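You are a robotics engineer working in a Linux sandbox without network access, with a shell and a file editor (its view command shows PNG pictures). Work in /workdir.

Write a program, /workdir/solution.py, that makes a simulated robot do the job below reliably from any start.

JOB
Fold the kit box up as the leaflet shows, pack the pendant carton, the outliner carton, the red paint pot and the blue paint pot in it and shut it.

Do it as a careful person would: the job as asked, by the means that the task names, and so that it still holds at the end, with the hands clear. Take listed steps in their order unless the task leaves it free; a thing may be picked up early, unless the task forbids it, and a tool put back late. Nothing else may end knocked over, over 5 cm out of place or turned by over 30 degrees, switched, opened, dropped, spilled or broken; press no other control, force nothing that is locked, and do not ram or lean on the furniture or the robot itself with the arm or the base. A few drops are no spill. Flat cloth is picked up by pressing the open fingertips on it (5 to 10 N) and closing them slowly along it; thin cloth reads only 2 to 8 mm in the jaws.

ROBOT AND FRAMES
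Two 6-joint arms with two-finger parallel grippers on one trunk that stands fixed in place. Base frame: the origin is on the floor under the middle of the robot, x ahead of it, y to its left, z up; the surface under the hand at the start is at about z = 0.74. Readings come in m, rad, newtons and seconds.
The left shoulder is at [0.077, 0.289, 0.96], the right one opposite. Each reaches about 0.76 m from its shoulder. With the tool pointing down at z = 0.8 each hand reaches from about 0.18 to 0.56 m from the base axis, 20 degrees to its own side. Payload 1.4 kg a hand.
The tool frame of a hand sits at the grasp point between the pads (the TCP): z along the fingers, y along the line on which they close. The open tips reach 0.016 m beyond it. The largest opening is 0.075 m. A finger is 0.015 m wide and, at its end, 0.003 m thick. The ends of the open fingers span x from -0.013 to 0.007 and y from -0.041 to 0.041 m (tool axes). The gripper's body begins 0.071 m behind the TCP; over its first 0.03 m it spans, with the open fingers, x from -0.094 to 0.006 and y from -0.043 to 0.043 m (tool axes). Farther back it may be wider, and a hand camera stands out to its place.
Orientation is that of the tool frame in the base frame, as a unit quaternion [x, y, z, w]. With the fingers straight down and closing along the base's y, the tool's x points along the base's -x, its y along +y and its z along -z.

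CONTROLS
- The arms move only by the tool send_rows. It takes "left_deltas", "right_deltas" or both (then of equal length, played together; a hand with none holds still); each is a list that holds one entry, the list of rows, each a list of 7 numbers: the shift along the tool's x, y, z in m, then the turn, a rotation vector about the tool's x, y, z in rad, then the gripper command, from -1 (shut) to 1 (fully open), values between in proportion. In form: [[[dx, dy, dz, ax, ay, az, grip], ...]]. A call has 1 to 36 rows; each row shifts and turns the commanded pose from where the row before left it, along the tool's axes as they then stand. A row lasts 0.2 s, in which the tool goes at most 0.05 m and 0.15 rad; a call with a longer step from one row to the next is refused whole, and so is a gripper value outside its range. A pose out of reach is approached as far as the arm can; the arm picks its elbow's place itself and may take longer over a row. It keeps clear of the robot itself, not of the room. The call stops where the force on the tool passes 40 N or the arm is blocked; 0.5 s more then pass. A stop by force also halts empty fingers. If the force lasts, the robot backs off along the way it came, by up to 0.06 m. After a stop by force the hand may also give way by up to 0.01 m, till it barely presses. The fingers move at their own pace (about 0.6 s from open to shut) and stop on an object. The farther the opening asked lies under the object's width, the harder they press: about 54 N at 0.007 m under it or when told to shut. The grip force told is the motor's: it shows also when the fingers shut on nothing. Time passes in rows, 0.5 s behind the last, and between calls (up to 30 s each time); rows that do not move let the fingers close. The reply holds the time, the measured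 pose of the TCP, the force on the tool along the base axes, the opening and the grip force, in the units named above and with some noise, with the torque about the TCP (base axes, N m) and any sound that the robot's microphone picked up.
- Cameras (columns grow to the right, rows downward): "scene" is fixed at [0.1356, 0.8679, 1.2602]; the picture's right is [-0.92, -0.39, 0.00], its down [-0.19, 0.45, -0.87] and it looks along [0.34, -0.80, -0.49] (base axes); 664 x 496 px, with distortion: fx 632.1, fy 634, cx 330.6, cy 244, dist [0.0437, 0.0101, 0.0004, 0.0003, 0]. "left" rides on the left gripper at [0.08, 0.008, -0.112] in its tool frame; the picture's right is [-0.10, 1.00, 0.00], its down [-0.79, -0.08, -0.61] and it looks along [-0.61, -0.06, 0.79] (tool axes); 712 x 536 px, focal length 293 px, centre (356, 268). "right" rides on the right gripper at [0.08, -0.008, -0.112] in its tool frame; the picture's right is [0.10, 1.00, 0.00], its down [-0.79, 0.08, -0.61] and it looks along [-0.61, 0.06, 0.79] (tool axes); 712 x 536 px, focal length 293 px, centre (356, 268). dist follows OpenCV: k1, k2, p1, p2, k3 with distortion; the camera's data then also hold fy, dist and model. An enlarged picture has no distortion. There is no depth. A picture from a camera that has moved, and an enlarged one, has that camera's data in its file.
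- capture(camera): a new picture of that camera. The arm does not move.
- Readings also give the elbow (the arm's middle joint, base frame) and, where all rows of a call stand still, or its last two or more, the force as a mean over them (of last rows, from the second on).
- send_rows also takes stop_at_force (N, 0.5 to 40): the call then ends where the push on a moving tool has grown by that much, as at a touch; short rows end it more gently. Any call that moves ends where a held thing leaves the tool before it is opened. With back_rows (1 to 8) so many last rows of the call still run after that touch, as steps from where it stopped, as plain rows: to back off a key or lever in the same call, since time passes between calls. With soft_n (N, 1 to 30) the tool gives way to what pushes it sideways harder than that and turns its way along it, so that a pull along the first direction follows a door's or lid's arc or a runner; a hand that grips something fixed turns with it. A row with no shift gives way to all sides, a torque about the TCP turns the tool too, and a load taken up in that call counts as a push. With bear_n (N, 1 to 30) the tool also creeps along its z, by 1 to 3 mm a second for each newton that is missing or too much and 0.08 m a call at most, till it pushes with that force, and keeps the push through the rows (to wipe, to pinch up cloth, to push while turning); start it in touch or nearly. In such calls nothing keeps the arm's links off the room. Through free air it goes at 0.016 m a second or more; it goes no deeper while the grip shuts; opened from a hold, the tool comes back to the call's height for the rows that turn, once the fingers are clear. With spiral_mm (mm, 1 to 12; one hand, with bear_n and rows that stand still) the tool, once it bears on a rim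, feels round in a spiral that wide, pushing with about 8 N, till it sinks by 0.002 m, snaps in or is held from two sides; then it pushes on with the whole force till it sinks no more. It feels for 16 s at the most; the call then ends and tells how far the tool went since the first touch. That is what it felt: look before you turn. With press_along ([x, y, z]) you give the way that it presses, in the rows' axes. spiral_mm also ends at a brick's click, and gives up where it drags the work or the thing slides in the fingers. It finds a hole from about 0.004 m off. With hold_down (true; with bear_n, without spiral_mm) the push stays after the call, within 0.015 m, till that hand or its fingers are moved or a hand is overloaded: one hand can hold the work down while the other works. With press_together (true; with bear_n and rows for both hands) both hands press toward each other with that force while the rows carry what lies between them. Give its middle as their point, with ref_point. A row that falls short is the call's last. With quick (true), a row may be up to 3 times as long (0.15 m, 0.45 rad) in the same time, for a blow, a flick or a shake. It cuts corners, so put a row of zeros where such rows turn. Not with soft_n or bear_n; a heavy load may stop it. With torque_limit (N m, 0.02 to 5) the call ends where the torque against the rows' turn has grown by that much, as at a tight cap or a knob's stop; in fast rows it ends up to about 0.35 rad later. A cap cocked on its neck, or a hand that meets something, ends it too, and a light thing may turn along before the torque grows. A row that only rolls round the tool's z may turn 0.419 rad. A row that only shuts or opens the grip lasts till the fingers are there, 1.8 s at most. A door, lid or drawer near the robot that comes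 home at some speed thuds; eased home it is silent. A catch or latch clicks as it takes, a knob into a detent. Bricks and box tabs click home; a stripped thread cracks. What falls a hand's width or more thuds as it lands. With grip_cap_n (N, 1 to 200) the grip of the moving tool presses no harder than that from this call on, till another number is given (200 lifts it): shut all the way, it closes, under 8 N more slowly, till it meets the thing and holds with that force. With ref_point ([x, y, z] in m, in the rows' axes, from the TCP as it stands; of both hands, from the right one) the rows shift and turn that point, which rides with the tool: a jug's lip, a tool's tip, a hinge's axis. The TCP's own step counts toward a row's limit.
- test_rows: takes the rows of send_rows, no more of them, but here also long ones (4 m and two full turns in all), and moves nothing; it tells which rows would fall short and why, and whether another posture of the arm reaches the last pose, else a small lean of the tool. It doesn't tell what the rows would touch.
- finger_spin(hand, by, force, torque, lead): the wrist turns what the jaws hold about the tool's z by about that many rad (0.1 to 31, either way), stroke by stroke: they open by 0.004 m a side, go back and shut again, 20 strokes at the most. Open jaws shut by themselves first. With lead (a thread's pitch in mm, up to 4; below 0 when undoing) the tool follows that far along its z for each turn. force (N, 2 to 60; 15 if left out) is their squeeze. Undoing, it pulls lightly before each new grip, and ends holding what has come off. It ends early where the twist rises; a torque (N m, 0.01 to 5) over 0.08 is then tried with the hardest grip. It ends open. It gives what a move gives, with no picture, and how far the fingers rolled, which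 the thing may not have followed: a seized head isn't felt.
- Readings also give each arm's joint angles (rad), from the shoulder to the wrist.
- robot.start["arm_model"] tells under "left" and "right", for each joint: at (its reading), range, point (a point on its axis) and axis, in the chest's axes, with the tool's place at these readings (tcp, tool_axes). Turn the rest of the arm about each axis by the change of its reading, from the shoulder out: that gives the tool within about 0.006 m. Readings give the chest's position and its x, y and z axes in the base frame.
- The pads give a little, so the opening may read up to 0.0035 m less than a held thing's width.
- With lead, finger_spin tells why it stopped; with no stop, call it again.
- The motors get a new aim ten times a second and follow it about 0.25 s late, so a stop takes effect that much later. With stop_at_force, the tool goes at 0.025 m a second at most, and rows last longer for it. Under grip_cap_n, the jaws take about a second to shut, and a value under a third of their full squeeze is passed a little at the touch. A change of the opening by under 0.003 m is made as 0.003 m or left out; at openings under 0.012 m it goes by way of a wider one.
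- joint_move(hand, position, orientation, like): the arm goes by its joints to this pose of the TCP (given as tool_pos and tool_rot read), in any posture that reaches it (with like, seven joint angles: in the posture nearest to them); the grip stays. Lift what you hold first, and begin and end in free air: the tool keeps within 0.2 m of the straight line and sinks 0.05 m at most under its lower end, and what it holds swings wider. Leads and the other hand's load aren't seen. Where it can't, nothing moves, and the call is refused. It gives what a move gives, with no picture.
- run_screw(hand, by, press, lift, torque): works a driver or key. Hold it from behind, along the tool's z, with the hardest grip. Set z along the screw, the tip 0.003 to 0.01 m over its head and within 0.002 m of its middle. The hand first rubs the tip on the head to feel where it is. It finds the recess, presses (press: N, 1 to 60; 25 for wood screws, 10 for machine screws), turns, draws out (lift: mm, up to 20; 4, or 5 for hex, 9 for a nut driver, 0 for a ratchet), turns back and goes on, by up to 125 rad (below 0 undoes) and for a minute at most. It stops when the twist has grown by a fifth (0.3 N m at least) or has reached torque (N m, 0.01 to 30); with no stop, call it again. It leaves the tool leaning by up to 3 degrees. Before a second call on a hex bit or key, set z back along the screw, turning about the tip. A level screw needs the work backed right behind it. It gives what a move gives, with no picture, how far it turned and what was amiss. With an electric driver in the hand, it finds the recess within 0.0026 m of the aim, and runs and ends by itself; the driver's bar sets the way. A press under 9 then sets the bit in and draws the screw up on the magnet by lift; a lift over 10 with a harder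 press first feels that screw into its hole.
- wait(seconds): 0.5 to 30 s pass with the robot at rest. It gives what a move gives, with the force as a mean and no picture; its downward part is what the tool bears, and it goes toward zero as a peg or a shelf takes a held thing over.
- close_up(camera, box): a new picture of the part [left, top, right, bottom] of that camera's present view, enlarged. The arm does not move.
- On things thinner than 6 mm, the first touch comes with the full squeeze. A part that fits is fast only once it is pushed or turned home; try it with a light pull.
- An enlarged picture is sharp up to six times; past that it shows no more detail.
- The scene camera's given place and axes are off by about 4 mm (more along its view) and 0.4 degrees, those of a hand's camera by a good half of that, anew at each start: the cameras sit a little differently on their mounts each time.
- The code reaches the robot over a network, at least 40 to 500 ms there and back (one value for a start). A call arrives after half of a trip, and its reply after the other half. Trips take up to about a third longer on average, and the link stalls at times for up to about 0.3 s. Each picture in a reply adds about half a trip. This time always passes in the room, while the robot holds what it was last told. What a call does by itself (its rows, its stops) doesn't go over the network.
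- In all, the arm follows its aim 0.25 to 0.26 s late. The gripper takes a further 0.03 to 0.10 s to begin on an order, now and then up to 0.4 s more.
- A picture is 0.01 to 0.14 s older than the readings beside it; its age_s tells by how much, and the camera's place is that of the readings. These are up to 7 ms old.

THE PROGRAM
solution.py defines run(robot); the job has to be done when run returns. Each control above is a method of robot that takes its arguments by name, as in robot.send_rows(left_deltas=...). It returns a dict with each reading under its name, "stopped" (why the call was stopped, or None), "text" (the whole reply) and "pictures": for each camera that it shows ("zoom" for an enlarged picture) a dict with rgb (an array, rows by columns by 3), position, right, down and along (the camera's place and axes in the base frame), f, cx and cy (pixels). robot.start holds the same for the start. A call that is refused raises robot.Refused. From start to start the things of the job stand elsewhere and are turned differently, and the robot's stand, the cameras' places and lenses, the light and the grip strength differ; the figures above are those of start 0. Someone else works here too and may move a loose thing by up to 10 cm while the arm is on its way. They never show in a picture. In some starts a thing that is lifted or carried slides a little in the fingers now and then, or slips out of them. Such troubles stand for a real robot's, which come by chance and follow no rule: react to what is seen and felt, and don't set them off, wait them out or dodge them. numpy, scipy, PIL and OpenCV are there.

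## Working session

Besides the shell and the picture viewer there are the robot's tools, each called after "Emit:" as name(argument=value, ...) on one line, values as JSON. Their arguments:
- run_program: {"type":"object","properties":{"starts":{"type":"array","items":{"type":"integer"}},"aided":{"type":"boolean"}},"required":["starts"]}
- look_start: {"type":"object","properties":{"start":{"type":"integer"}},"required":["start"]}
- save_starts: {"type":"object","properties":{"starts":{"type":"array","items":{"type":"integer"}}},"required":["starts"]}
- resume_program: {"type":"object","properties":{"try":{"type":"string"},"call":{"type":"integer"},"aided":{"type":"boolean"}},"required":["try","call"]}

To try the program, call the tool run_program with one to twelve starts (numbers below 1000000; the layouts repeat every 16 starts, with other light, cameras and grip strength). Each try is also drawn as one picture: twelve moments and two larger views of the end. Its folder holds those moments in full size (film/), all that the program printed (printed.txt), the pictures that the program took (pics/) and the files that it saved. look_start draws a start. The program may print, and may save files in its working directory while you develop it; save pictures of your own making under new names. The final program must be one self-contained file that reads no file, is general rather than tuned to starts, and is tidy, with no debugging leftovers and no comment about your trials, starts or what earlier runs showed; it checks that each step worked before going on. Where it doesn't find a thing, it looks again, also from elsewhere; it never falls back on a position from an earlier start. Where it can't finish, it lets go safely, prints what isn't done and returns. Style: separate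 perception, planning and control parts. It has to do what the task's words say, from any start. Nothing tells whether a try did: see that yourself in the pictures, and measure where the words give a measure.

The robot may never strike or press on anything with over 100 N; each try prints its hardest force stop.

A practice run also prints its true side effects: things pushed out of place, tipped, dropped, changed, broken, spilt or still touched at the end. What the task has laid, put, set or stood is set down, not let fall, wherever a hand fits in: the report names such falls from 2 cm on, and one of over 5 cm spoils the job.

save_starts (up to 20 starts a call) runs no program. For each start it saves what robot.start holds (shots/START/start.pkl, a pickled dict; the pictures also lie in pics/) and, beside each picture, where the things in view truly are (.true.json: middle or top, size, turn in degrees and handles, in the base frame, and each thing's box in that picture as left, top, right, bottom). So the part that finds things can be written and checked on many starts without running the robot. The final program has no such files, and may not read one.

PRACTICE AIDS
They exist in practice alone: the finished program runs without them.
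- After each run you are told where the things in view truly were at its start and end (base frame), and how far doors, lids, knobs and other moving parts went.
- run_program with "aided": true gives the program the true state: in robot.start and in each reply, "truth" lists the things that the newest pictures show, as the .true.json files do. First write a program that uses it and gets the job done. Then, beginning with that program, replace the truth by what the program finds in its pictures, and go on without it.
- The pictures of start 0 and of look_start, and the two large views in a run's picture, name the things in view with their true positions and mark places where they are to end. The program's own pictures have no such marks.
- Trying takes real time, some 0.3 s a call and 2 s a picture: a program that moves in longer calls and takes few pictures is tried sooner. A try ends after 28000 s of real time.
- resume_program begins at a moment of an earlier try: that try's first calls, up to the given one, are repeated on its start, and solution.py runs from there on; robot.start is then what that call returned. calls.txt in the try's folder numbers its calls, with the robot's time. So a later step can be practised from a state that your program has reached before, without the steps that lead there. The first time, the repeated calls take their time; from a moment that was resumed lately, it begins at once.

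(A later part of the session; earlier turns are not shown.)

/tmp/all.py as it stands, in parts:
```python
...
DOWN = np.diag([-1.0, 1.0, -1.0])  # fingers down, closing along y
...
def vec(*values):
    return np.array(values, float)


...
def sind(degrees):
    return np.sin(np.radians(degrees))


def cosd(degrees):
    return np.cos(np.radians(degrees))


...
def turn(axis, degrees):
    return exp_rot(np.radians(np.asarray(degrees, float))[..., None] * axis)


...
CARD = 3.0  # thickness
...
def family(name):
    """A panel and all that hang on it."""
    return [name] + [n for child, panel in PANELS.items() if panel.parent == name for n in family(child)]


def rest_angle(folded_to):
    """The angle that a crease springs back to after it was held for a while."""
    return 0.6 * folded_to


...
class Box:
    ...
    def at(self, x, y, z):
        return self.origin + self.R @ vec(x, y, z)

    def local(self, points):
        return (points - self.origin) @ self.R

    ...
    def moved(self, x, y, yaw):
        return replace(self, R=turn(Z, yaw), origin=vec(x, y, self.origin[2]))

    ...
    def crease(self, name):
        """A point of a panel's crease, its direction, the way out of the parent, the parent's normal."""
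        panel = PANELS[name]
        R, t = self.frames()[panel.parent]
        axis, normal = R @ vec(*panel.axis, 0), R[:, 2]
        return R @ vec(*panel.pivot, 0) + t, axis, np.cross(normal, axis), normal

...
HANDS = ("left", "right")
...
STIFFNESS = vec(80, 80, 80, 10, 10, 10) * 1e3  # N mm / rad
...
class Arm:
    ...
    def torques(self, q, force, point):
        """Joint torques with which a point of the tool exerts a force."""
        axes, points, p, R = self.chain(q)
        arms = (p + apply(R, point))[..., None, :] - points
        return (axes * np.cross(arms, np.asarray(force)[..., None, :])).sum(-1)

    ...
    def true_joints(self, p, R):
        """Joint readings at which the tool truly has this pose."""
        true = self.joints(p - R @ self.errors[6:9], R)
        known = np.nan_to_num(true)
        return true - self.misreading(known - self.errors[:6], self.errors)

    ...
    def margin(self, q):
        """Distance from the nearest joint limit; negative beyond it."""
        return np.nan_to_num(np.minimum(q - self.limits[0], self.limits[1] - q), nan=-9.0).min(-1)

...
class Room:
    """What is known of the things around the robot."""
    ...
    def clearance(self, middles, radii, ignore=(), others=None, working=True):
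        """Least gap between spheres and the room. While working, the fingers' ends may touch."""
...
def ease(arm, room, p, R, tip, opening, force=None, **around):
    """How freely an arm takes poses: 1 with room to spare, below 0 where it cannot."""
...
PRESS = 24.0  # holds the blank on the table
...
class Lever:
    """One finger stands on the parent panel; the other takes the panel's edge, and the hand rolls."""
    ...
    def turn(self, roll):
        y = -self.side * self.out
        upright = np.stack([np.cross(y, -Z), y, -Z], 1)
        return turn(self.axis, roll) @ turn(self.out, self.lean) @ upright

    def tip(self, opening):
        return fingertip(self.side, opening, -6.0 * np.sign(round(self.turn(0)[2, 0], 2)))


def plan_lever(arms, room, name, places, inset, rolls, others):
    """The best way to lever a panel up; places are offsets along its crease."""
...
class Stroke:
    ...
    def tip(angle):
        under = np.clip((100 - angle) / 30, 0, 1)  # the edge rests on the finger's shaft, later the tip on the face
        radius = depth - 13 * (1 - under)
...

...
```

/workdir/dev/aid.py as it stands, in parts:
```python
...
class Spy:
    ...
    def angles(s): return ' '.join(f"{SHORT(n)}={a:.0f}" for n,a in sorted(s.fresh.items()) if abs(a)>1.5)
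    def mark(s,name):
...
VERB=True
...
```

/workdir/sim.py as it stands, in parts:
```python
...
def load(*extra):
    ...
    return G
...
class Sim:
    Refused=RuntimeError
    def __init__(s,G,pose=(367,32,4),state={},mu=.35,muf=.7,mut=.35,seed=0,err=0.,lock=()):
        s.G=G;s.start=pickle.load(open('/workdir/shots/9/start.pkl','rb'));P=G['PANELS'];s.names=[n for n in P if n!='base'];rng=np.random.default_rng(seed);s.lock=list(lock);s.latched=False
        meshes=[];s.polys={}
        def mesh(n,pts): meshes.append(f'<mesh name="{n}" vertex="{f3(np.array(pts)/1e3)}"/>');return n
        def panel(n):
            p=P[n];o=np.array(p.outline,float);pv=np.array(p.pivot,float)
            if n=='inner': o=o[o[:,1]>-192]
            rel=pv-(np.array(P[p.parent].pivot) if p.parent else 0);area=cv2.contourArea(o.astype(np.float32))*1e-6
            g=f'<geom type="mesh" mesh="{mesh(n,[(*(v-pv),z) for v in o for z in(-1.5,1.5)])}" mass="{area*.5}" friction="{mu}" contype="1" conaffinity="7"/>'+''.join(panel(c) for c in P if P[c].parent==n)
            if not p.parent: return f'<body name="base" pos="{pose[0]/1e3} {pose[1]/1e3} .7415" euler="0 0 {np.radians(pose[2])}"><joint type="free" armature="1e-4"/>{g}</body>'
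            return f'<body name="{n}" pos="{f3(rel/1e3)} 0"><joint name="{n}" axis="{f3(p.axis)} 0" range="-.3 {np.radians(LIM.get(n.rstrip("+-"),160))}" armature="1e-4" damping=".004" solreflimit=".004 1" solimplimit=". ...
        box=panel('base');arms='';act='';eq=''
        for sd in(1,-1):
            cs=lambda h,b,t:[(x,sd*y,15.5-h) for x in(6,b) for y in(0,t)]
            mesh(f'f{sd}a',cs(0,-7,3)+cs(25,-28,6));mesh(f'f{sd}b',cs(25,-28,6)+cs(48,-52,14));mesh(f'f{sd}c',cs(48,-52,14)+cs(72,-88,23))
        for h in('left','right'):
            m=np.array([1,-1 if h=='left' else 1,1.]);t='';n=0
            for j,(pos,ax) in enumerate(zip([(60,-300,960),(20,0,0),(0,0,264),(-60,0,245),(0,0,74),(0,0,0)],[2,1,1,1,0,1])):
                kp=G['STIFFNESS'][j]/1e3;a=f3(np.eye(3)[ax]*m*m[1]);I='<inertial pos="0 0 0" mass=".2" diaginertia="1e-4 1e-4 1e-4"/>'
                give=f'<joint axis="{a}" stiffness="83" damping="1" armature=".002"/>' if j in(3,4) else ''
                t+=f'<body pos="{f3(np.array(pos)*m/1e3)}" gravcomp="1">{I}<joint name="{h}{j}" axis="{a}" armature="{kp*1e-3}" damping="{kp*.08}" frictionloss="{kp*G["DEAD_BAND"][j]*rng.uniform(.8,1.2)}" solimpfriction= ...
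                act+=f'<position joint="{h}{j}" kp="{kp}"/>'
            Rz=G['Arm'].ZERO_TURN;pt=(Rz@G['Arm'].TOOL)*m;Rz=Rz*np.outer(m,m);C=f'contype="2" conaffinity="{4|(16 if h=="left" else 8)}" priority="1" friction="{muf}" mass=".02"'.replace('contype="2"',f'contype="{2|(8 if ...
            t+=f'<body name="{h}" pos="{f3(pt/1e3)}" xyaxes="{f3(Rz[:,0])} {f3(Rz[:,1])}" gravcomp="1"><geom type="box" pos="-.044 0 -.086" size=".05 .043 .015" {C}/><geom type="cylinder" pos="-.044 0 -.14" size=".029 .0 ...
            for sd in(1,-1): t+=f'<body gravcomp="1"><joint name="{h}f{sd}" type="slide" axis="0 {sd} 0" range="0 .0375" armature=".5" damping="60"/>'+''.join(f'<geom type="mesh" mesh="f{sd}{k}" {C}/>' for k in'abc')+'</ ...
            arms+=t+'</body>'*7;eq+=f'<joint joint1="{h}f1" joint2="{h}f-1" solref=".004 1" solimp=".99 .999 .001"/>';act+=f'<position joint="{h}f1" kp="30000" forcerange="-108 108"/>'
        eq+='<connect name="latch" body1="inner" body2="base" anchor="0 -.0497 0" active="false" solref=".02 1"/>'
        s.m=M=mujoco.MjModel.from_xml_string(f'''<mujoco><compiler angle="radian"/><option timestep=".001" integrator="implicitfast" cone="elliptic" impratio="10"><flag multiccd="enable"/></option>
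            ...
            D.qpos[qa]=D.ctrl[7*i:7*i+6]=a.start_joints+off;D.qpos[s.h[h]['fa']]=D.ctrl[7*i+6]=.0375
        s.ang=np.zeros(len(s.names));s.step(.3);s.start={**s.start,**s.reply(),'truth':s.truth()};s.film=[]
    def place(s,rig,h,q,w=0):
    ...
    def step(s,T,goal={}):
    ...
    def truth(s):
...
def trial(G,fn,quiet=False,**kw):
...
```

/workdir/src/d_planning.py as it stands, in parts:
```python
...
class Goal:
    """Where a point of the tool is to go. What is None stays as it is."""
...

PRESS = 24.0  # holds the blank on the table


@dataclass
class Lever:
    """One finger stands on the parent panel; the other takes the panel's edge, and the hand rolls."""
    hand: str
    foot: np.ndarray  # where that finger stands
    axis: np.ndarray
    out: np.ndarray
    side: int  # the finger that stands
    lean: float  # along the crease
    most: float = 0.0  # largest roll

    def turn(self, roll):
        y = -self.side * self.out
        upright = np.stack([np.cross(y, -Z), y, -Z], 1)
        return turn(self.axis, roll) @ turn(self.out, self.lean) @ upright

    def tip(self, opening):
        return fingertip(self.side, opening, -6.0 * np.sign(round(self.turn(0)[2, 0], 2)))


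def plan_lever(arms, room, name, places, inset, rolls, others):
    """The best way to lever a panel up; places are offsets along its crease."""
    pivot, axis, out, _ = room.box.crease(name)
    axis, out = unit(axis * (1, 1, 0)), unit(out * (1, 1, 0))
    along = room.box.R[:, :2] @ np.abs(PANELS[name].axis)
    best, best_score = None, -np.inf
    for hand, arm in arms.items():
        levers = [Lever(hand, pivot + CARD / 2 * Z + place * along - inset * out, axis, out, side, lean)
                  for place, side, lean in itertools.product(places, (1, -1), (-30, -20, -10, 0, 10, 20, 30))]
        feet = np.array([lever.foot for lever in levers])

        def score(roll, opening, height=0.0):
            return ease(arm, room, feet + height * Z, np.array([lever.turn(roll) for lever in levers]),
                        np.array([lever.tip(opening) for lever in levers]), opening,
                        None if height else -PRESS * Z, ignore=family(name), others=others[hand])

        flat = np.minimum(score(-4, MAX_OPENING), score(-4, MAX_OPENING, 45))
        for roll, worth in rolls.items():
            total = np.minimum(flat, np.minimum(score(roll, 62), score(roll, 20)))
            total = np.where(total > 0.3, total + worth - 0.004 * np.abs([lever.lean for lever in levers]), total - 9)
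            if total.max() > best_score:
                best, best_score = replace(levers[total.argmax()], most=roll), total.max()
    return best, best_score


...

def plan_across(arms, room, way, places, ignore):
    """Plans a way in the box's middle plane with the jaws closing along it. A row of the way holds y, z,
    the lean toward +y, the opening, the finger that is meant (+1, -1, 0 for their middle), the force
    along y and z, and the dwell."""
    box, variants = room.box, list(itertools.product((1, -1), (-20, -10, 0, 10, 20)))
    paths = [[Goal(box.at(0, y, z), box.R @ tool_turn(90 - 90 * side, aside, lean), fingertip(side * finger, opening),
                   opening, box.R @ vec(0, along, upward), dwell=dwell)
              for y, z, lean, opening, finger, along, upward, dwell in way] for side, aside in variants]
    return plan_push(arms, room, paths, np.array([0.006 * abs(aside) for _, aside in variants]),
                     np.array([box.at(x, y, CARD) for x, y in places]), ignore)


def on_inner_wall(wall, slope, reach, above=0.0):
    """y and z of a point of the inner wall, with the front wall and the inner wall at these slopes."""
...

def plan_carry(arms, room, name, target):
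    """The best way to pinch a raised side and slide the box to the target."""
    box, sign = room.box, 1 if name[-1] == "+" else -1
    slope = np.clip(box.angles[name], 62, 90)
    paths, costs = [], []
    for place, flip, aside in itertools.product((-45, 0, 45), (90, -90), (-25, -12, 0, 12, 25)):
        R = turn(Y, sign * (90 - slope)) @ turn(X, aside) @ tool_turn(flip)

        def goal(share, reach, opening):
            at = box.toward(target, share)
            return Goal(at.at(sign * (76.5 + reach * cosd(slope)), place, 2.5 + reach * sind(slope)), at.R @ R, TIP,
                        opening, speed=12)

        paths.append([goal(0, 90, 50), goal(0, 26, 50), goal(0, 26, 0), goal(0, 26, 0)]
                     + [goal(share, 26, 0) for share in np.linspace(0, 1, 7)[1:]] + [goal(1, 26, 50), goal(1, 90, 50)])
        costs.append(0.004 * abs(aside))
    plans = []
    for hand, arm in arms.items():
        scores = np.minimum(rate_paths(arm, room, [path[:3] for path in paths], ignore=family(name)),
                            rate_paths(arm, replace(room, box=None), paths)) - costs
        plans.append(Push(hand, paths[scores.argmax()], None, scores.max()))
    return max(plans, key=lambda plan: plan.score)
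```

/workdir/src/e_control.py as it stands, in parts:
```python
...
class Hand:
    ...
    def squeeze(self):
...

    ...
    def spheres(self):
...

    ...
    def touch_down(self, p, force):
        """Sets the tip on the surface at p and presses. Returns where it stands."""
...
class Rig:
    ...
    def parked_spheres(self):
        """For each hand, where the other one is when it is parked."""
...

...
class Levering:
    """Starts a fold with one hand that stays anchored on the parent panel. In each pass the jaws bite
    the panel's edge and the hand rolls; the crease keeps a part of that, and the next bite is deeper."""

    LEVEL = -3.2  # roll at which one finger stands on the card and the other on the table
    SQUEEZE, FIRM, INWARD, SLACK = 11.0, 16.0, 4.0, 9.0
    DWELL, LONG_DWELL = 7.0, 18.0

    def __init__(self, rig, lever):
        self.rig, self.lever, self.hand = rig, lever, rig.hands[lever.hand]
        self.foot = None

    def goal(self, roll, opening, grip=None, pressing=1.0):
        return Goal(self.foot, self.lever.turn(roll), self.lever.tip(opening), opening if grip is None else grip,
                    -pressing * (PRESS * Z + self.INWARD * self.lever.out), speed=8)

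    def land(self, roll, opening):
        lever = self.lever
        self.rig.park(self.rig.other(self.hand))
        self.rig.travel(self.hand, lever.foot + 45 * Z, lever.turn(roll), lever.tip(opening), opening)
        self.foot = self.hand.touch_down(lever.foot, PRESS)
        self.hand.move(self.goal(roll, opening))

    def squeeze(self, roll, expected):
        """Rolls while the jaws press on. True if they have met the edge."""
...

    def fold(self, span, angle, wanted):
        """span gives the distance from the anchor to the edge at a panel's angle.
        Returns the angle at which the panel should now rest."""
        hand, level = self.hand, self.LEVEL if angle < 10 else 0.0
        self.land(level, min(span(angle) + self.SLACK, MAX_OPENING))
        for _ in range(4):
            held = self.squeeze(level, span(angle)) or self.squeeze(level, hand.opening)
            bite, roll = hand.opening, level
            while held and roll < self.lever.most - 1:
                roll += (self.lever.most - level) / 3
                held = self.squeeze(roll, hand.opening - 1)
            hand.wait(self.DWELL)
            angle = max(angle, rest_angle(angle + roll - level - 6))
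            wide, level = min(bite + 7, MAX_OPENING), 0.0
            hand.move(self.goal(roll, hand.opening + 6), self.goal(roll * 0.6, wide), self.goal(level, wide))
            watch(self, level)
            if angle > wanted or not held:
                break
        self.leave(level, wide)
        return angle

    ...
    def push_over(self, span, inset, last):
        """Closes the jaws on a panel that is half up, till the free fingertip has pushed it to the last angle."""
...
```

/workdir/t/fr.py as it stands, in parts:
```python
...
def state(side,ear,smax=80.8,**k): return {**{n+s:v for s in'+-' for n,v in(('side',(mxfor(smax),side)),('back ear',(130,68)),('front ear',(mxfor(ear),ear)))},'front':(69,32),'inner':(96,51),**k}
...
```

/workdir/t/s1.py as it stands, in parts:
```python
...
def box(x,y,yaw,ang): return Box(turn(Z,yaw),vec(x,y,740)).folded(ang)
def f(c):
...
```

View /tmp/m.png

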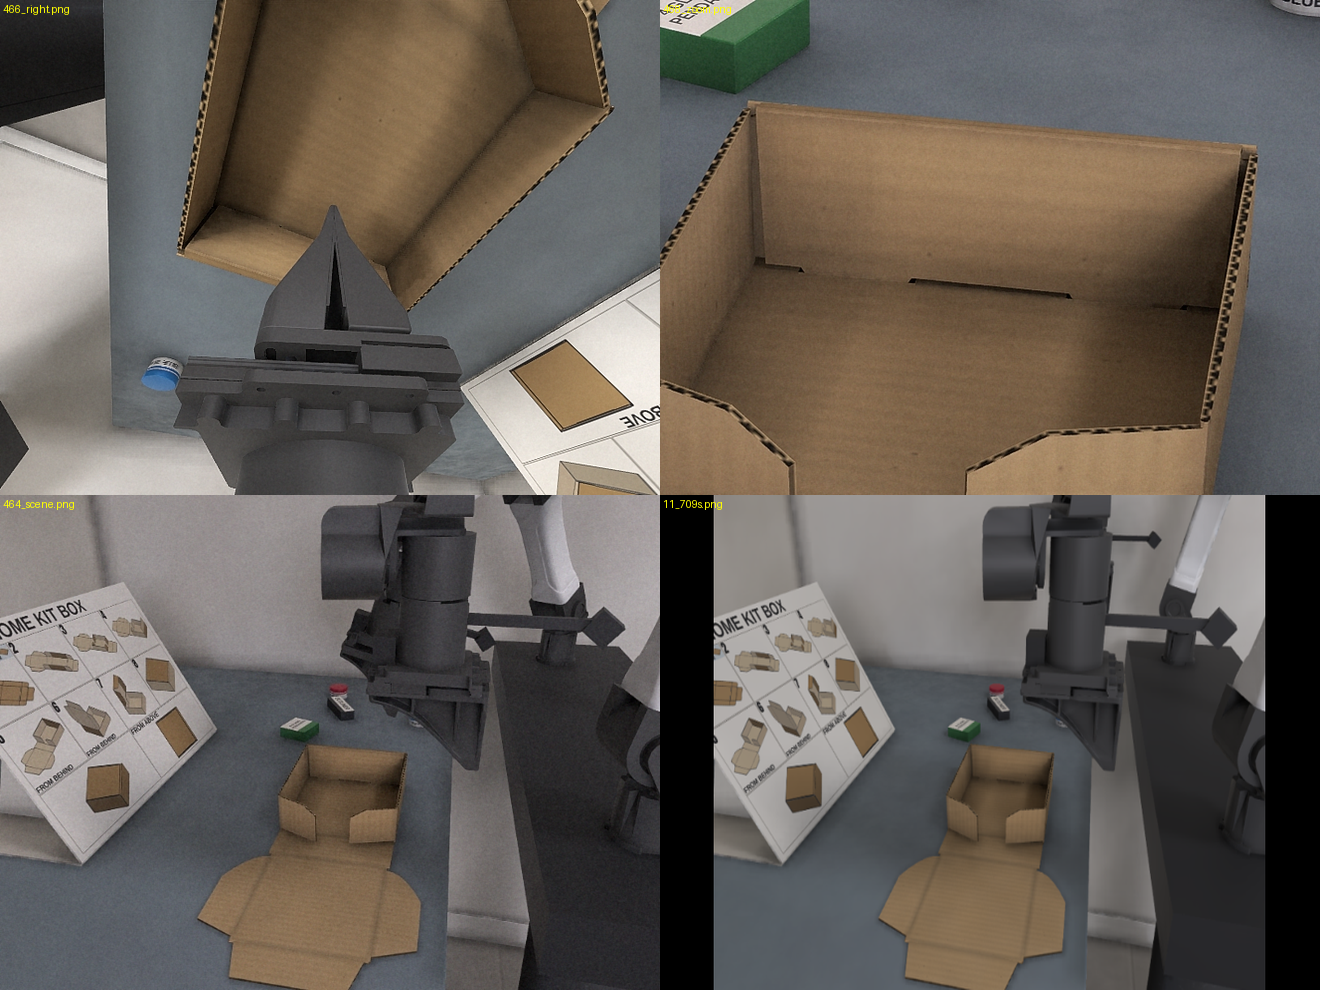

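```bash
cd /workdir
cat > t/s3.py <<'E'
from s1 import *
TR={n+s:a for s in'+-' for n,a in(('side',89),('back ear',85),('front ear',90))}|dict(front=90,top=80,inner=100)
def g(c):
    x,y,yaw=c;out=[]
    park={h:np.column_stack(A[o].spheres(A[o].true_joints(vec(230,400*(1 if o=='left' else -1),945),DOWN),0)) for h,o in(HANDS,HANDS[::-1])}
    for name,ang,pl,ins in(('wing+',{},(215,230,245),11),('wing+',{'wing+':45},(215,230,245),33),('wing-',{'wing+':95},(215,230,245),11),('wing-',{'wing+':95,'wing-':45},(215,230,245),33),('flap',{'wing+':95,'wing-':95},(0,-15,15),11),('flap',{},(0,-15,15),11)):
        l,s=plan_lever(A,Room(box(x,y,yaw,TR|ang)),name,pl,ins,{42:.6,36:.5,30:.3,25:0},park);out.append('%s %d/%d/%d %5.2f'%(l.hand[0],l.side,l.lean,l.most,s))
    return c,out
if __name__=='__main__':
    for c,o in Pool(2).imap(g,[(x,y,w) for x in(340,380,420) for y in(-20,30,110) for w in(0,-15)]): print(c,' | '.join(o))
E
cd t && time python3 s3.py
```

```text
(340, -20, 0) l -1/20/30  1.04 | l -1/20/36  1.16 | l 1/-20/30 -8.75 | l 1/-10/36  1.41 | l -1/-10/30  1.24 | l -1/0/42  1.60
(340, -20, -15) l -1/20/25  0.30 | l -1/20/25  0.42 | l -1/0/36  1.50 | l -1/10/36  1.34 | l -1/-20/42  1.52 | l -1/0/42  1.60
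(340, 30, 0) l -1/20/30  0.90 | l -1/20/30  1.03 | l -1/30/30 -8.70 | l 1/-20/36  1.21 | l -1/-10/30  1.24 | l -1/0/42  1.60
(340, 30, -15) l 1/-20/25  0.54 | l 1/-20/30  0.67 | l -1/0/36  1.50 | l 1/0/36  1.50 | l -1/-20/36  1.35 | l -1/0/42  1.60
(340, 110, 0) l 1/-10/25  0.60 | l 1/-10/30  0.72 | l 1/-30/25 -8.92 | l 1/-20/42  0.99 | l -1/30/42 -10.15 | l -1/30/42 -10.15
(340, 110, -15) l 1/-10/25  0.73 | l 1/-10/25  0.87 | l -1/-10/42  1.56 | l 1/0/36  1.50 | l -1/-10/30 -9.18 | l -1/20/42  1.16
(380, -20, 0) l -1/20/30  0.88 | l -1/20/30  1.01 | l 1/0/36  1.50 | l 1/0/36  1.50 | l -1/-20/42  1.52 | l -1/0/42  1.60
(380, -20, -15) l -1/30/25 -8.83 | l 1/-30/25  0.23 | l 1/0/30  1.30 | l 1/-10/30  1.18 | l -1/-20/36  1.42 | l -1/0/42  1.60
(380, 30, 0) l -1/20/30  0.65 | l -1/20/30  0.79 | l 1/0/42  1.49 | l 1/0/36  1.50 | l -1/-20/42  1.52 | l -1/0/42  1.60
(380, 30, -15) l 1/-20/25  0.31 | l 1/-30/30  0.52 | l 1/-10/36  1.39 | l 1/0/30  1.30 | l -1/-10/30  1.24 | l -1/0/42  1.60
(380, 110, 0) l 1/-10/25  0.41 | l 1/-10/25  0.53 | l -1/0/42  1.49 | l 1/0/36  1.50 | l -1/30/30 -10.15 | l -1/30/42 -10.15
(380, 110, -15) l 1/-10/25  0.53 | l 1/-10/25  0.66 | l 1/0/36  1.50 | l -1/0/30  1.30 | l -1/-10/30 -9.18 | l -1/10/42  1.12
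(420, -20, 0) l -1/20/30  0.58 | l -1/20/30  0.77 | l -1/0/36  1.50 | l -1/10/36  1.35 | l -1/-20/42  1.52 | l -1/0/42  1.60
(420, -20, -15) l 1/-30/42 -54.00 | l -1/20/25 -9.17 | l 1/0/25  1.00 | l 1/-10/25  0.83 | l -1/-10/30  1.24 | l -1/0/42  1.60
(420, 30, 0) l -1/30/30  0.48 | l -1/20/25  0.55 | l -1/0/36  1.50 | l -1/10/36  1.31 | l -1/-20/42  1.52 | l -1/0/42  1.60
(420, 30, -15) l 1/-30/42 -54.00 | l 1/-10/25 -8.94 | l 1/-10/30  1.20 | l -1/-10/25  0.96 | l -1/-10/30  1.24 | l -1/0/42  1.60
(420, 110, 0) l 1/-10/25 -8.78 | l 1/-10/25  0.30 | l 1/0/36  1.50 | l 1/-10/36  1.31 | l -1/30/42 -9.80 | l -1/30/42 -9.80
(420, 110, -15) l -1/-10/25 -9.41 | l 1/0/25 -8.83 | l -1/-10/30  1.26 | l -1/-20/30  1.05 | l -1/-10/30 -9.18 | l -1/0/42  0.90
real	0m16.774s
user	0m29.196s
sys	0m0.681s
```

```bash
cd /workdir/t && cat > s4.py <<'E'
from s3 import *
print(A['left'].limits)
B=box(380,30,0,TR);room=Room(B);pivot,axis,out,_=B.crease('wing+');a=A['left']
for side in(1,-1):
  for lean in(-30,-20,-10,0,10,20,30):
    lv=Lever('left',pivot+1.5*Z+230*Y-11*out,axis,out,side,lean);s=''
    for roll,w in((-4,75),(20,62),(42,62)):
        R=lv.turn(roll);q=a.true_joints(lv.foot-R@lv.tip(w),R);m,r=a.spheres(q,w);qp=q+a.torques(q,-PRESS*Z,lv.tip(w))/STIFFNESS
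        s+=' | %s m%.2f c%.0f pm%.2f b%.2f e%.2f'%(np.round(q*10).astype(int),a.margin(q),room.clearance(m,r,family('wing+')),a.margin(qp),np.hypot((qp-q)[1:4].sum(),(qp-q)[4]),ease(a,room,lv.foot[None],R[None],lv.tip(w),w,-PRESS*Z,ignore=family('wing+'))[0])
    print(side,lean,s)
E
python3 s4.py
```

```text
[[-2.6 -1.5  0.5 -1.5  0.  -2.1]
 [ 3.   2.1  3.1  1.5  3.1  2.1]]
1 -30  | [-2 10 14  9 11 14] m0.65 c4 pm0.75 b0.27 e0.35 | [-2  7 20  2 10 13] m0.75 c7 pm0.81 b0.34 e0.62 | [-3  7 23 -5  9 13] m0.74 c-0 pm0.69 b0.43 e-0.13
1 -20  | [-1  9 15  8 12 14] m0.63 c10 pm0.65 b0.22 e0.82 | [-2  7 20  2 12 14] m0.65 c13 pm0.71 b0.33 e0.91 | [-2  6 24 -6 11 14] m0.63 c9 pm0.58 b0.47 e-0.52
1 -10  | [-1  9 15  8 14 15] m0.56 c15 pm0.57 b0.16 e1.00 | [-1  6 21  1 14 15] m0.57 c18 pm0.61 b0.33 e0.92 | [-1  5 25 -6 13 15] m0.56 c13 pm0.49 b0.51 e-0.92
1 0  | [ 0  9 15  8 16 16] m0.50 c19 pm0.49 b0.11 e1.00 | [ 0  6 21  1 16 16] m0.50 c22 pm0.54 b0.33 e0.91 | [ 0  5 25 -6 16 16] m0.50 c17 pm0.45 b0.54 e-1.18
1 10  | [ 1  9 15  9 17 16] m0.44 c20 pm0.41 b0.05 e1.00 | [ 1  5 21  2 18 16] m0.43 c23 pm0.46 b0.32 e0.95 | [ 1  5 25 -6 18 16] m0.43 c17 pm0.44 b0.55 e-1.28
1 20  | [ 1  9 14  9 19 17] m0.35 c19 pm0.32 b0.02 e1.00 | [ 2  5 21  2 20 17] m0.33 c22 pm0.34 b0.31 e1.00 | [ 2  5 25 -5 20 17] m0.33 c16 pm0.39 b0.53 e-1.09
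1 30  | [ 2  9 14 10 21 18] m0.26 c10 pm0.21 b0.09 e0.85 | [ 2  6 20  3 22 19] m0.21 c7 pm0.21 b0.29 e0.60 | [ 3  5 24 -4 23 19] m0.19 c2 pm0.25 b0.49 e-0.67
-1 -30  | [  0   9  15   9  10 -16] m0.47 c18 pm0.42 b0.11 e1.00 | [  0   5  21   1  10 -16] m0.46 c21 pm0.47 b0.33 e0.91 | [  0   5  25  -6  10 -16] m0.47 c15 pm0.45 b0.54 e-1.17
-1 -20  | [  1   9  15   8  12 -15] m0.55 c19 pm0.51 b0.05 e1.00 | [  1   5  21   1  12 -15] m0.56 c22 pm0.58 b0.33 e0.90 | [  1   5  26  -6  13 -15] m0.50 c16 pm0.43 b0.55 e-1.32
-1 -10  | [  1   9  15   8  14 -14] m0.62 c20 pm0.60 b0.03 e1.00 | [  2   5  21   1  15 -14] m0.64 c23 pm0.67 b0.32 e0.98 | [  2   5  25  -6  15 -14] m0.53 c17 pm0.45 b0.54 e-1.17
-1 0  | [  2   9  14   9  16 -14] m0.67 c19 pm0.67 b0.08 e1.00 | [  2   6  21   2  17 -13] m0.71 c22 pm0.75 b0.31 e1.00 | [  3   5  25  -6  18 -14] m0.58 c17 pm0.51 b0.50 e-0.84
-1 10  | [  2   9  14   9  17 -13] m0.63 c15 pm0.75 b0.13 e1.00 | [  3   6  20   2  18 -13] m0.78 c18 pm0.83 b0.29 e1.00 | [  4   6  24  -5  20 -13] m0.66 c13 pm0.59 b0.46 e-0.43
-1 20  | [  3  10  13  10  19 -12] m0.55 c10 pm0.77 b0.20 e0.82 | [  4   7  19   3  20 -12] m0.88 c13 pm0.93 b0.29 e1.00 | [  4   6  23  -3  22 -12] m0.78 c9 pm0.72 b0.42 e0.03
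-1 30  | [  4  11  12  11  20 -12] m0.45 c4 pm0.71 b0.26 e0.35 | [  4   8  18   5  22 -11] m0.92 c7 pm1.05 b0.30 e0.62 | [  5   7  21  -1  24 -11] m0.74 c-0 pm0.88 b0.39 e-0.04
```

```bash
cd /workdir && cp -r src bak/src_1900 && python3 - <<'P'
import re
p='src/d_planning.py';s=open(p).read()
s=s.replace('''    lean: float  # along the crease
    most: float = 0.0  # largest roll
''','''    lean: float  # along the crease
    press: float  # holds the blank on the table
    most: float = 0.0  # largest roll
''')
s=s.replace('''PRESS = 24.0  # holds the blank on the table


''','')
s=s.replace("def plan_lever(arms, room, name, places, inset, rolls, others):","def plan_lever(arms, room, name, places, inset, press, rolls, others):")
s=s.replace("- inset * out, axis, out, side, lean)","- inset * out, axis, out, side, lean, press)")
s=s.replace("None if height else -PRESS * Z","None if height else -press * Z")
s=s.replace('''def plan_across(arms, room, way, places, ignore):''','''def plan_across(arms, room, way, places, ignore, x=0.0):''')
s=s.replace("paths = [[Goal(box.at(0, y, z), box.R","paths = [[Goal(box.at(x, y, z), box.R")
s=s.replace("np.array([box.at(x, y, CARD) for x, y in places]), ignore)\n\n\ndef on_inner_wall","np.array([box.at(*(*place, CARD)[:3]) for place in places]), ignore)\n\n\ndef on_inner_wall")
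s=s.replace('''def plan_carry(''','''LID_PARTS = family("back")


def on_lid(wall, lid, reach, depth=0.0):
    """y and z of a point that rides with the lid: reach from its crease, depth toward its inner side."""
    slope = wall + lid
    return (81.5 + 53 * cosd(wall) + reach * cosd(slope) - depth * sind(slope),
            CARD / 2 + 53 * sind(wall) + reach * sind(slope) + depth * cosd(slope))


def plan_lift_lid(arms, room):
    """The jaws take the flap and lift the lid and the back wall by it."""
    flap = room.box.angles["flap"]

    def row(wall, lid, reach, opening, force=0.0, dwell=0.0):
        lean = np.clip(90 - wall - lid - flap, -32, 32)
        bent = 90 - lean - wall - lid if force else flap
        return (*on_lid(wall, lid, 155 + reach * cosd(bent), reach * sind(bent)), lean, opening, 0,
                -force * sind(wall), force * cosd(wall), dwell)

    way = [row(0, 0, 90, 44), row(0, 0, 23, 44), row(0, 0, 23, 0), row(0, 3, 23, 0, 0.5)]
    way += [row(wall, 7, 23, 0, 1) for wall in (12, 28, 44, 60)] + [row(76, 7, 23, 0, 1, 10)]
    way += [row(60, 4, 23, 0, 0.3), row(45, 0, 23, 0), row(45, 0, 23, 44), row(45, 0, 90, 44)]
    return plan_across(arms, room, way, [(x, y) for y in (-10, 10, -30) for x in (0, -25, 25)], LID_PARTS)


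def plan_lower_lid(arms, room):
    """A fingertip pushes the lid over till the wings are in the tray; the other hand holds the front wall."""
    wall, lid = room.box.angles["back"], room.box.angles["lid"]

    def row(wall, lid, reach, force, off=0.0, dwell=0.0):
        slope = wall + lid
        return (*on_lid(wall, lid, reach, -4 - off), np.interp(slope, (50, 100, 170), (36, 22, 5)), 0, 0,
                -force * sind(slope), force * cosd(slope), dwell)

    y, z, *rest = start = row(wall, lid, 132, 0, 28)
    way = [(y + 35, z + 50, *rest), start, row(wall + 8, 4, 132, 1), row(72, 6, 126, 1), row(88, 8, 115, 1.5)]
    way += [row(91, lid, 110 + lid / 5, 1.5) for lid in (20, 32, 42, 52, 66)]
    way += [row(90, 80, 126, 1.2, 0, 15), row(90, 62, 126, 0), row(90, 45, 126, 0), row(90, 45, 126, 0, 50)]
    return plan_across(arms, room, way, [(x, -77, 56) for x in (0, -25, 25)], LID_PARTS)


def plan_tuck(arms, room):
    """One finger leads the lid down, the other turns the flap in. The other hand backs the box."""
    def row(lid, lean, opening, above=0.0, push=0.0, down=0.0, dwell=0.0):
        return (*on_lid(90, lid, 128, -CARD / 2 - above), lean, opening, 1, push, -down, dwell)

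    first = room.box.angles["lid"]
    way = [row(first, -15, 72, 60), row(first, -15, 72, 12), row(58, -18, 70, 0, 0, 0.5), row(66, -20, 62, 0, 0, 1),
           row(67, -26, 46, 0, 2, 1), row(67, -33, 31, 0, 4, 1), row(74, -36, 33, 0, 4, 1), row(80, -36, 36, 0, 3, 1.5),
           row(80, -18, 62, 0, 0, 1.5), row(86, -5, 70, 0, 0, 2.5), row(92, 3, 70, 0, 0, 6, 15), row(90, 0, 70, 60)]
    return plan_across(arms, room, way, [(x, 88, 42) for x in (0, -30, 30)], LID_PARTS)


def plan_carry(''')
open(p,'w').write(s)
p='src/e_control.py';s=open(p).read()
s=s.replace("-pressing * (PRESS * Z + self.INWARD * self.lever.out)","-pressing * self.lever.press * (Z + self.INWARD * self.lever.out)")
s=s.replace("11.0, 16.0, 4.0, 9.0","11.0, 16.0, 0.17, 9.0").replace("touch_down(lever.foot, PRESS)","touch_down(lever.foot, lever.press)")
open(p,'w').write(s)
P
cat > dev/e19.py <<'E'
ROLLS={42:.6,36:.5,30:.3,25:0}
def lever(rig,name,places,inset,press,rolls=ROLLS):
    truth(rig)
    lever,score=plan_lever(rig.arms,rig.room,name,places,inset,press,rolls,rig.parked_spheres())
    print(name,lever.hand,rig.room.box.local(lever.foot),lever.side,lever.lean,lever.most,'%.2f'%score)
    return Levering(rig,lever)
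def onehand(rig,name,places,depth,inset,last,wanted=40,verb=False):
    global WATCH,VERB
    WATCH=[name];V=VERB;VERB=V and verb
    a=lever(rig,name,places,11,22).fold(lambda a:11+depth*cosd(a),0,wanted);VERB=V;truth(rig);print(a,SPY.angles())
    lever(rig,name,places,inset,15).push_over(inset+depth*cosd(a),inset,last);truth(rig);print(SPY.angles())
def carry(rig,x,y,yaw):
    B=truth(rig);plan=max((plan_carry(rig.arms,rig.room,n,B.moved(x,y,yaw)) for n in('side+','side-')),key=lambda p:p.score)
    print('carry',plan.hand,'%.2f'%plan.score,B.local(plan.path[1].p));rig.carry(plan);B=truth(rig);print(B.origin,B.yaw)
def wings(rig):
    onehand(rig,'wing+',(215,230,245),45,34,156,verb=True)
    onehand(rig,'wing-',(215,230,245),45,34,156);SPY.mark('wings')
    onehand(rig,'flap',(0,-15,15),43,22,113);SPY.mark('flap')
def main(rig):
    carry(rig,375,20,0);wings(rig)
E
cat > t/t5.py <<'E'
import sys;sys.path.insert(0,'/workdir')
from sim import *
G=load('e19')
LATCHED={**{n+s:v for s in'+-' for n,v in(('side',(140,89)),('back ear',(145,85)),('front ear',(150,90)))},'front':(95,90),'top':(90,80),'inner':(130,100)}
if __name__=='__main__':
  sim,out=trial(G,G['main'],mu=.5,pose=(383,112,0),state=LATCHED);print(out)
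E
time python3 t/t5.py
```

```text
carry left 1.00 [-83.6  45.   27.5]
[377.   21.4 740. ] 0.04261877890251428
wing+ left [ 61. 230.   3.] -1 20 30 0.96
 r-3 w57.3 f11.0 [ 2.3 -1.1 -1.2] 1
 r8 w55.3 f11.0 [ 3.3 -0.9 -0.7] 14
 r19 w44.4 f7.7 [ 9.7 -2.3  0.1] 24
 r30 w41.0 f11.0 [ 9.7 -3.3  0.5] 32
 r0 w64.0 f0.0 [ 5.7 -4.6 -1. ] 12
 r0 w43.5 f2.6 [ 5.3 -4.8 -1.1] 13
 r10 w42.5 f11.0 [ 5.3 -4.6 -0.5] 25
 r20 w41.8 f11.0 [ 5.2 -4.6  0. ] 35
 r30 w41.3 f11.0 [ 4.8 -4.6  0.5] 45
 r0 w50.3 f0.0 [ 3.6 -4.8 -1. ] 21
 r0 w42.2 f8.4 [ 3.8 -4.7 -1. ] 22
 r10 w40.9 f11.0 [ 3.6 -4.8 -0.5] 35
 r20 w40.0 f11.0 [ 3.4 -4.8  0. ] 45
 r30 w39.2 f11.0 [ 3.  -4.8  0.5] 56
 r0 w48.9 f0.0 [ 2.1 -4.9 -1.1] 28
 r0 w40.4 f7.2 [ 2.4 -4.8 -1.1] 29
 r10 w38.6 f11.0 [ 2.3 -5.  -0.5] 42
 r20 w37.5 f11.0 [ 2.1 -5.   0. ] 53
 r30 w36.6 f11.0 [ 1.6 -5.   0.5] 64
 r0 w47.1 f0.0 [ 0.9 -5.  -1.1] 35
31.749119999999998 be+=75 be-=75 front=42 fe+=78 fe-=78 inner=62 s+=69 s-=69 top=40 w+=35
wing+ left [ 38. 215.   3.] -1 0 42 1.60
 r2 w61.4 f1.2 [ 5.9 -1.5  0.1] 38
 r10 w57.9 f0.0 [ 6.8 -2.   0.5] 49
 r18 w46.6 f0.0 [ 7.2 -3.7  0.9] 59
 r26 w35.6 f0.0 [ 5.8 -4.7  1.3] 65
 r34 w24.0 f0.0 [ 0.4 -5.5  1.7] 98
 r42 w12.8 f0.0 [ 0.4 -5.3  2.1] 120
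 r42 w12.8 f0.0 [ 0.4 -5.2  2. ] 120
be+=75 be-=75 front=42 fe+=78 fe-=78 inner=62 s+=68 s-=68 top=40 w+=70
wing- left [-61. 230.   3.] 1 -20 25 -8.80
25.221119999999996 be+=73 be-=73 front=42 fe+=76 fe-=76 inner=62 s+=67 s-=67 top=40 w+=67 w-=24
wing- left [-38. 215.   3.] 1 0 42 1.60
 r2 w63.7 f0.0 [-3.6 -1.8  0. ] 3
 r10 w59.6 f0.0 [-3.4 -2.7  0.4] 20
 r18 w47.8 f0.0 [-2.8 -2.6  0.7] 20
 r26 w36.0 f0.0 [-2.2 -2.6  1. ] 20
 r34 w24.2 f0.0 [-1.5 -2.5  1.3] 20
 r42 w12.5 f0.0 [-0.9 -2.4  1.5] 20
 r42 w12.5 f0.0 [-0.8 -2.4  1.5] 20
be+=73 be-=73 front=42 fe+=76 fe-=76 inner=61 s+=67 s-=67 top=40 w+=65 w-=20
mark wings 140 t=126
flap left [-15. 277.   3.] -1 -10 42 1.56
23.520000000000007 be+=72 be-=72 flap=14 front=42 fe+=75 fe-=75 inner=61 s+=66 s-=66 top=40 w+=65 w-=22
flap left [-15. 266.   3.] -1 -10 42 1.56
 r2 w50.8 f2.8 [-0.6  9.5  0.1] 17
 r10 w50.6 f0.0 [-0.6  8.7  0.4] 26
 r18 w43.1 f0.0 [-0.8  9.6  0.7] 33
 r26 w37.3 f12.6 [-0.9  9.6  2.5] 40
 r34 w35.6 f16.0 [-0.8  9.1  3.9] 49
 r42 w34.1 f16.0 [-0.8  8.4  5.3] 58
 r42 w33.4 f16.0 [-0.7  8.6  5.9] 58
be+=72 be-=72 flap=25 front=42 fe+=75 fe-=75 inner=61 s+=66 s-=66 top=40 w+=64 w-=23
mark flap 177 t=162
None
real	0m18.741s
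user	0m18.531s
sys	0m0.264s
```

```bash
cd /workdir && grep -n "^ r\|^side\|^inner\|foot" runs/027_start9/printed.txt | cut -c1-90 | head -70
```

```text
1:side+ left [65.5 -0.   3. ] -1 0 42 1.60
2: r-3 w57.7 f7.0 [-1.2 -1.  -7.1] 0
3: r12 w57.0 f12.0 [-2.2 -0.3 -7.8] 16
4: r27 w55.9 f6.3 [-3.1 -1.3 -6.4] 31
6: r42 w44.3 f0.1 [-3.7 -2.8 -2.3] 18
7: r0 w64.6 f0.1 [-4.4  1.4 -8.2] 15
8:23.520000000000007 foot [67.5 -0.3  0.7]
24:side- left [-65.5  50.    3. ] 1 -20 30 0.77
25: r-3 w69.5 f13.5 [-0.9  4.  -0.4] 0
26: r8 w68.9 f10.8 [-2.   5.3 -0.2] 11
27: r19 w67.4 f12.3 [-3.   5.8  1. ] 26
28: r30 w64.8 f9.9 [-3.7  6.2  2.7] 41
29: r0 w74.6 f0.1 [-1.1  4.   0.1] 20
30: r0 w66.4 f7.1 [-1.2  4.3 -0.4] 21
31: r10 w64.8 f8.9 [-2.   5.4 -0.1] 33
32: r20 w61.6 f10.9 [-3.5  6.5  1.4] 47
33: r30 w57.5 f9.4 [-5.4  7.3  3.1] 61
34: r0 w72.7 f0.0 [-2.8  4.9 -0.2] 33
35: r0 w58.9 f0.0 [-2.7  5.3 -0.4] 34
36: r0 w47.4 f2.3 [-2.6  4.2 -0.3] 50
37: r10 w37.4 f0.2 [-4.   5.6  0.1] 72
38: r0 w54.1 f0.0 [-3.   4.1  0.2] 42
39:24.192000000000004 foot [-65.1  48.1  -2. ]
44:inner right [  12.  -138.3    3. ] 1 20 36 1.39
45: r-3 w52.6 f13.0 [-1.4 -1.5 -3. ] 0 0 -0
46: r10 w52.3 f11.8 [-2.3 -2.  -2.1] 9 4 -0
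47: r23 w52.0 f10.4 [-2.2 -2.   0.2] 18 8 -0
48: r36 w51.3 f6.9 [-3.2 -2.6  2.5] 32 8 -0
49: r0 w58.9 f0.0 [-1.4 -2.1 -2.5] 16 0 -0
50: r0 w50.2 f13.8 [-1.8 -2.  -3. ] 17 -0 -0
51: r12 w49.7 f11.4 [-1.9 -2.6 -1.5] 28 1 -0
52: r24 w49.1 f8.4 [-2.9 -2.8  0.2] 39 2 -0
53: r36 w47.7 f10.3 [-3.1 -4.1  2.6] 52 2 -0
54: r0 w56.3 f0.1 [-1.6 -2.5 -2.5] 27 -0 -0
55: r0 w48.0 f6.5 [-1.7 -2.4 -3. ] 28 -0 -0
56: r12 w44.4 f6.5 [-1.7 -2.9 -1.1] 44 1 -0
57: r24 w41.7 f9.6 [-2.7 -3.9  0.4] 59 1 -0
59: r36 w29.4 f0.0 [0.3 1.5 1.6] 86 5 -0
60: r0 w54.3 f0.0 [-1.7 -2.1 -3.2] 47 -0 -0
61:35.971199999999996 foot [  13.4 -137.5    2.7]
62:inner=47 s+=78 s-=80
```

```bash
cd /workdir && python3 - <<'P'
p='sim.py';s=open(p).read()
s=s.replace("s.ang=np.zeros(len(s.names));s.step(.3)","if state.get('inner',(0,0))[1]>=100 and state['top'][1]>=80: s.latched=True;D.eq_active[-1]=1\n        M.body_mass[M.body('base').id]+=load\n        s.ang=np.zeros(len(s.names));s.step(.3)").replace("err=0.,lock=()):","err=0.,lock=(),load=0.):")
open(p,'w').write(s)
p='src/e_control.py';s=open(p).read()
s=s.replace("11.0, 16.0, 0.17, 9.0","11.0, 10.0, 0.17, 9.0")
s=s.replace("angle = max(angle, rest_angle(angle + roll - level - 6))","angle = max(angle, rest_angle(angle + 1.25 * (roll - level) - 4))")
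open(p,'w').write(s)
p='dev/e19.py';s=open(p).read()
s=s.replace("lever(rig,name,places,11,22).fold(lambda a:11+depth*cosd(a),0,wanted)","lever(rig,name,places,18,23).fold(lambda a:18+depth*cosd(a),0,wanted)").replace("wanted=40","wanted=44").replace("inset,15).push_over","inset,20).push_over").replace("    lever(rig,name,places,inset,20)","    a=rig.room.box.angles[name];lever(rig,name,places,inset,20)")
open(p,'w').write(s)
P
time python3 t/t5.py
```

```text
carry left 1.00 [77.  45.  28.5]
[375.6  19.4 740. ] -0.14469802232474982
wing+ left [ 54. 230.   3.] -1 20 30 0.85
 r-3 w64.1 f11.0 [ 2.7 -1.2 -1.5] 1
 r8 w61.9 f11.0 [ 3.6 -1.2 -1.2] 15
 r19 w50.9 f7.4 [10.1 -2.5 -0.3] 27
 r30 w40.9 f11.0 [11.7 -5.3  0.1] 32
 r0 w70.8 f0.0 [ 8.5 -6.6 -1.4] 8
 r0 w48.3 f0.0 [ 8.2 -6.7 -1.5] 8
 r0 w43.3 f11.0 [ 8.3 -6.7 -1.4] 9
 r10 w42.5 f11.0 [ 8.3 -6.5 -0.9] 20
 r20 w41.9 f11.0 [ 8.2 -6.5 -0.4] 29
 r30 w41.5 f11.0 [ 7.8 -6.5  0.1] 38
 r0 w50.0 f0.0 [ 6.  -6.8 -1.4] 16
 r0 w44.3 f0.0 [ 5.8 -6.7 -1.4] 16
 r0 w42.8 f11.0 [ 5.7 -6.9 -1.4] 19
 r10 w41.9 f11.0 [ 5.8 -6.9 -0.9] 30
 r20 w41.2 f11.0 [ 5.6 -6.8 -0.4] 40
 r30 w40.6 f11.0 [ 5.2 -6.8  0.1] 50
 r0 w49.6 f0.0 [ 4.2 -6.9 -1.4] 24
 r0 w41.9 f4.5 [ 4.2 -6.8 -1.5] 24
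 r10 w40.0 f11.0 [ 4.3 -7.  -0.9] 38
 r20 w39.0 f11.0 [ 4.  -7.  -0.3] 49
 r30 w38.2 f11.0 [ 3.6 -7.   0.1] 60
 r0 w48.7 f0.0 [ 2.7 -7.  -1.5] 34
44.25599999999999 be+=75 be-=75 front=89 fe+=90 fe-=90 inner=102 s+=89 s-=89 top=74 w+=33
wing+ left [ 38. 245.   3.] -1 20 42 1.30
 r2 w61.3 f4.4 [ 7.3 -1.5  0. ] 38
 r10 w57.3 f0.0 [ 8.2 -1.5  0.5] 51
 r18 w46.1 f0.0 [12.  -4.   0.9] 64
 r26 w35.0 f0.0 [12.8 -7.4  1.2] 73
 r34 w23.7 f0.0 [11.1 -8.7  1.6] 96
 r42 w12.5 f0.0 [ 9.1 -8.8  2. ] 119
 r42 w12.5 f0.0 [ 8.9 -8.8  2. ] 119
be+=75 be-=75 front=89 fe+=90 fe-=90 inner=103 s+=89 s-=89 top=74 w+=70
wing- left [-54. 230.   3.] 1 -20 36 1.15
49.08 be+=74 be-=74 front=89 fe+=90 fe-=90 inner=103 s+=89 s-=89 top=74 w+=66 w-=39
wing- left [-38. 230.   3.] 1 0 42 1.60
 r2 w58.1 f0.0 [-7.4 -2.2  0. ] 48
 r10 w55.3 f0.0 [-6.7 -1.9  0.4] 61
 r18 w44.6 f0.0 [-6.3 -1.8  0.7] 84
 r26 w33.9 f0.0 [-5.8 -1.7  0.9] 104
 r34 w23.2 f0.0 [-5.2 -1.7  1.2] 123
 r42 w12.9 f0.0 [-4.7 -1.6  1.4] 149
 r42 w12.9 f0.0 [-4.6 -1.6  1.4] 149
be+=73 be-=73 front=89 fe+=90 fe-=90 inner=103 s+=89 s-=89 top=74 w+=65 w-=88
mark wings 140 t=126
flap left [-15. 270.   3.] -1 -10 42 1.56
31.500000000000007 be+=73 be-=73 flap=12 front=89 fe+=90 fe-=90 inner=103 s+=89 s-=89 top=73 w+=64 w-=86
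flap left [-15. 266.   3.] -1 -10 42 1.56
 r2 w55.5 f11.0 [-0.6  8.2  0.1] 15
 r10 w53.6 f5.5 [-0.6  8.6  0.4] 28
 r18 w45.7 f6.8 [-1.  13.2  0.7] 37
 r26 w39.4 f10.0 [-1.3 11.5  1.1] 41
 r34 w39.2 f10.0 [-1.3  9.2  1.2] 50
 r42 w39.1 f10.0 [-1.2  8.   1.2] 58
 r42 w39.1 f10.0 [-1.2  7.8  1.2] 58
be+=72 be-=72 flap=29 front=89 fe+=90 fe-=90 inner=103 s+=89 s-=89 top=73 w+=64 w-=84
mark flap 177 t=163
None
real	0m22.847s
user	0m23.274s
sys	0m0.240s
```

```bash
cd /workdir && cat >> sim.py <<'E'
def contacts(sim,only=('left','right')):
    M,D=sim.m,sim.d;b=D.body('base');Rb=b.xmat.reshape(3,3);out={}
    for i,c in enumerate(D.contact):
        f=np.zeros(6);mujoco.mj_contactForce(M,D,i,f);F=c.frame.reshape(3,3).T@f[:3];g=list(c.geom)
        nm=[M.body(M.geom_bodyid[k]).name or ('f%d'%(M.geom_bodyid[k]%2)) for k in g]
        if only and not any(n[:2] in('f0','f1') or n in only for n in nm) or 'world' in nm and not any(n[:2] in('f0','f1') for n in nm): continue
        if nm[1][:2] in('f0','f1') or nm[1] in only: F=-F;nm=nm[::-1]
        e=out.setdefault('>'.join(nm),[0,0,0]);w=np.linalg.norm(F);e[0]=e[0]+F@Rb;e[1]=e[1]+w*((c.pos-b.xpos)@Rb*1e3);e[2]+=w
    return ' '.join(f'{k} F{np.round(v[0],1)}@{np.round(v[1]/v[2]).astype(int)}' for k,v in out.items() if v[2]>.2)
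E
cat > t/t7.py <<'E'
from t5 import *
S={}
def w(lv,roll):
    sim=G['SPY'].r;h=lv.hand;print(' r%.0f w%.1f'%(roll,h.opening),'%.0f'%sim.ang[sim.names.index('wing+')],contacts(sim))
G['watch']=w
def main(rig):
    lv=G['lever'](rig,'wing+',(215,230,245),18,23);lv.land(-3.2,72)
    o=63
    for r in(-3.2,0,4,8,11,14,17,20,25,30): lv.squeeze(r,o);o=lv.hand.opening-1
sim,out=trial(G,main,mu=.5,pose=(375,20,0),state=LATCHED);print(out)
E
cd t; python3 t7.py
```

```text
wing+ left [ 54. 230.   3.] -1 20 30 0.86
 r-3 w64.4 1 f0>lid F[  8.7   0.1 -20.3]@[ 53 228   1] f1>wing+ F[-12.6  -0.8  -0.3]@[117 238   2]
 r0 w63.5 5 f0>lid F[  9.2  -0.2 -21.1]@[ 50 228   1] f1>wing+ F[-13.8  -0.8   0. ]@[117 233   4]
 r4 w62.3 10 f0>lid F[  9.6  -0.3 -20.9]@[ 51 228   1] f1>wing+ F[-14.3  -0.7  -0. ]@[116 229   7]
 r8 w60.9 15 f0>lid F[ 10.2  -0.5 -20.1]@[ 52 228   1] f1>wing+ F[-15.1  -0.6  -0.7]@[115 229  11]
 r11 w59.6 19 f0>lid F[ 10.5  -0.6 -18.6]@[ 53 228   1] f1>wing+ F[-15.4  -0.5  -2.1]@[115 229  14]
 r14 w58.2 22 f0>lid F[ 10.7  -0.7 -17. ]@[ 54 228   1] f1>wing+ F[-15.7  -0.5  -3.6]@[113 229  17]
 r17 w56.7 26 f0>lid F[ 10.5  -1.  -15.1]@[ 55 228   1] f1>wing+ F[-15.8  -0.5  -5. ]@[112 229  20]
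 r20 w45.5 25 f0>lid F[  6.   -0.8 -13.6]@[ 67 228   1] f1>wing+ F[-11.9  -0.6  -3.7]@[112 230  20]
 r25 w32.6 8 f0>lid F[ -5.7  -1.4 -18.9]@[ 71 228   1]
 r30 w19.6 8 f0>lid F[ -6.   -1.3 -18.9]@[ 71 227   1]
None
```

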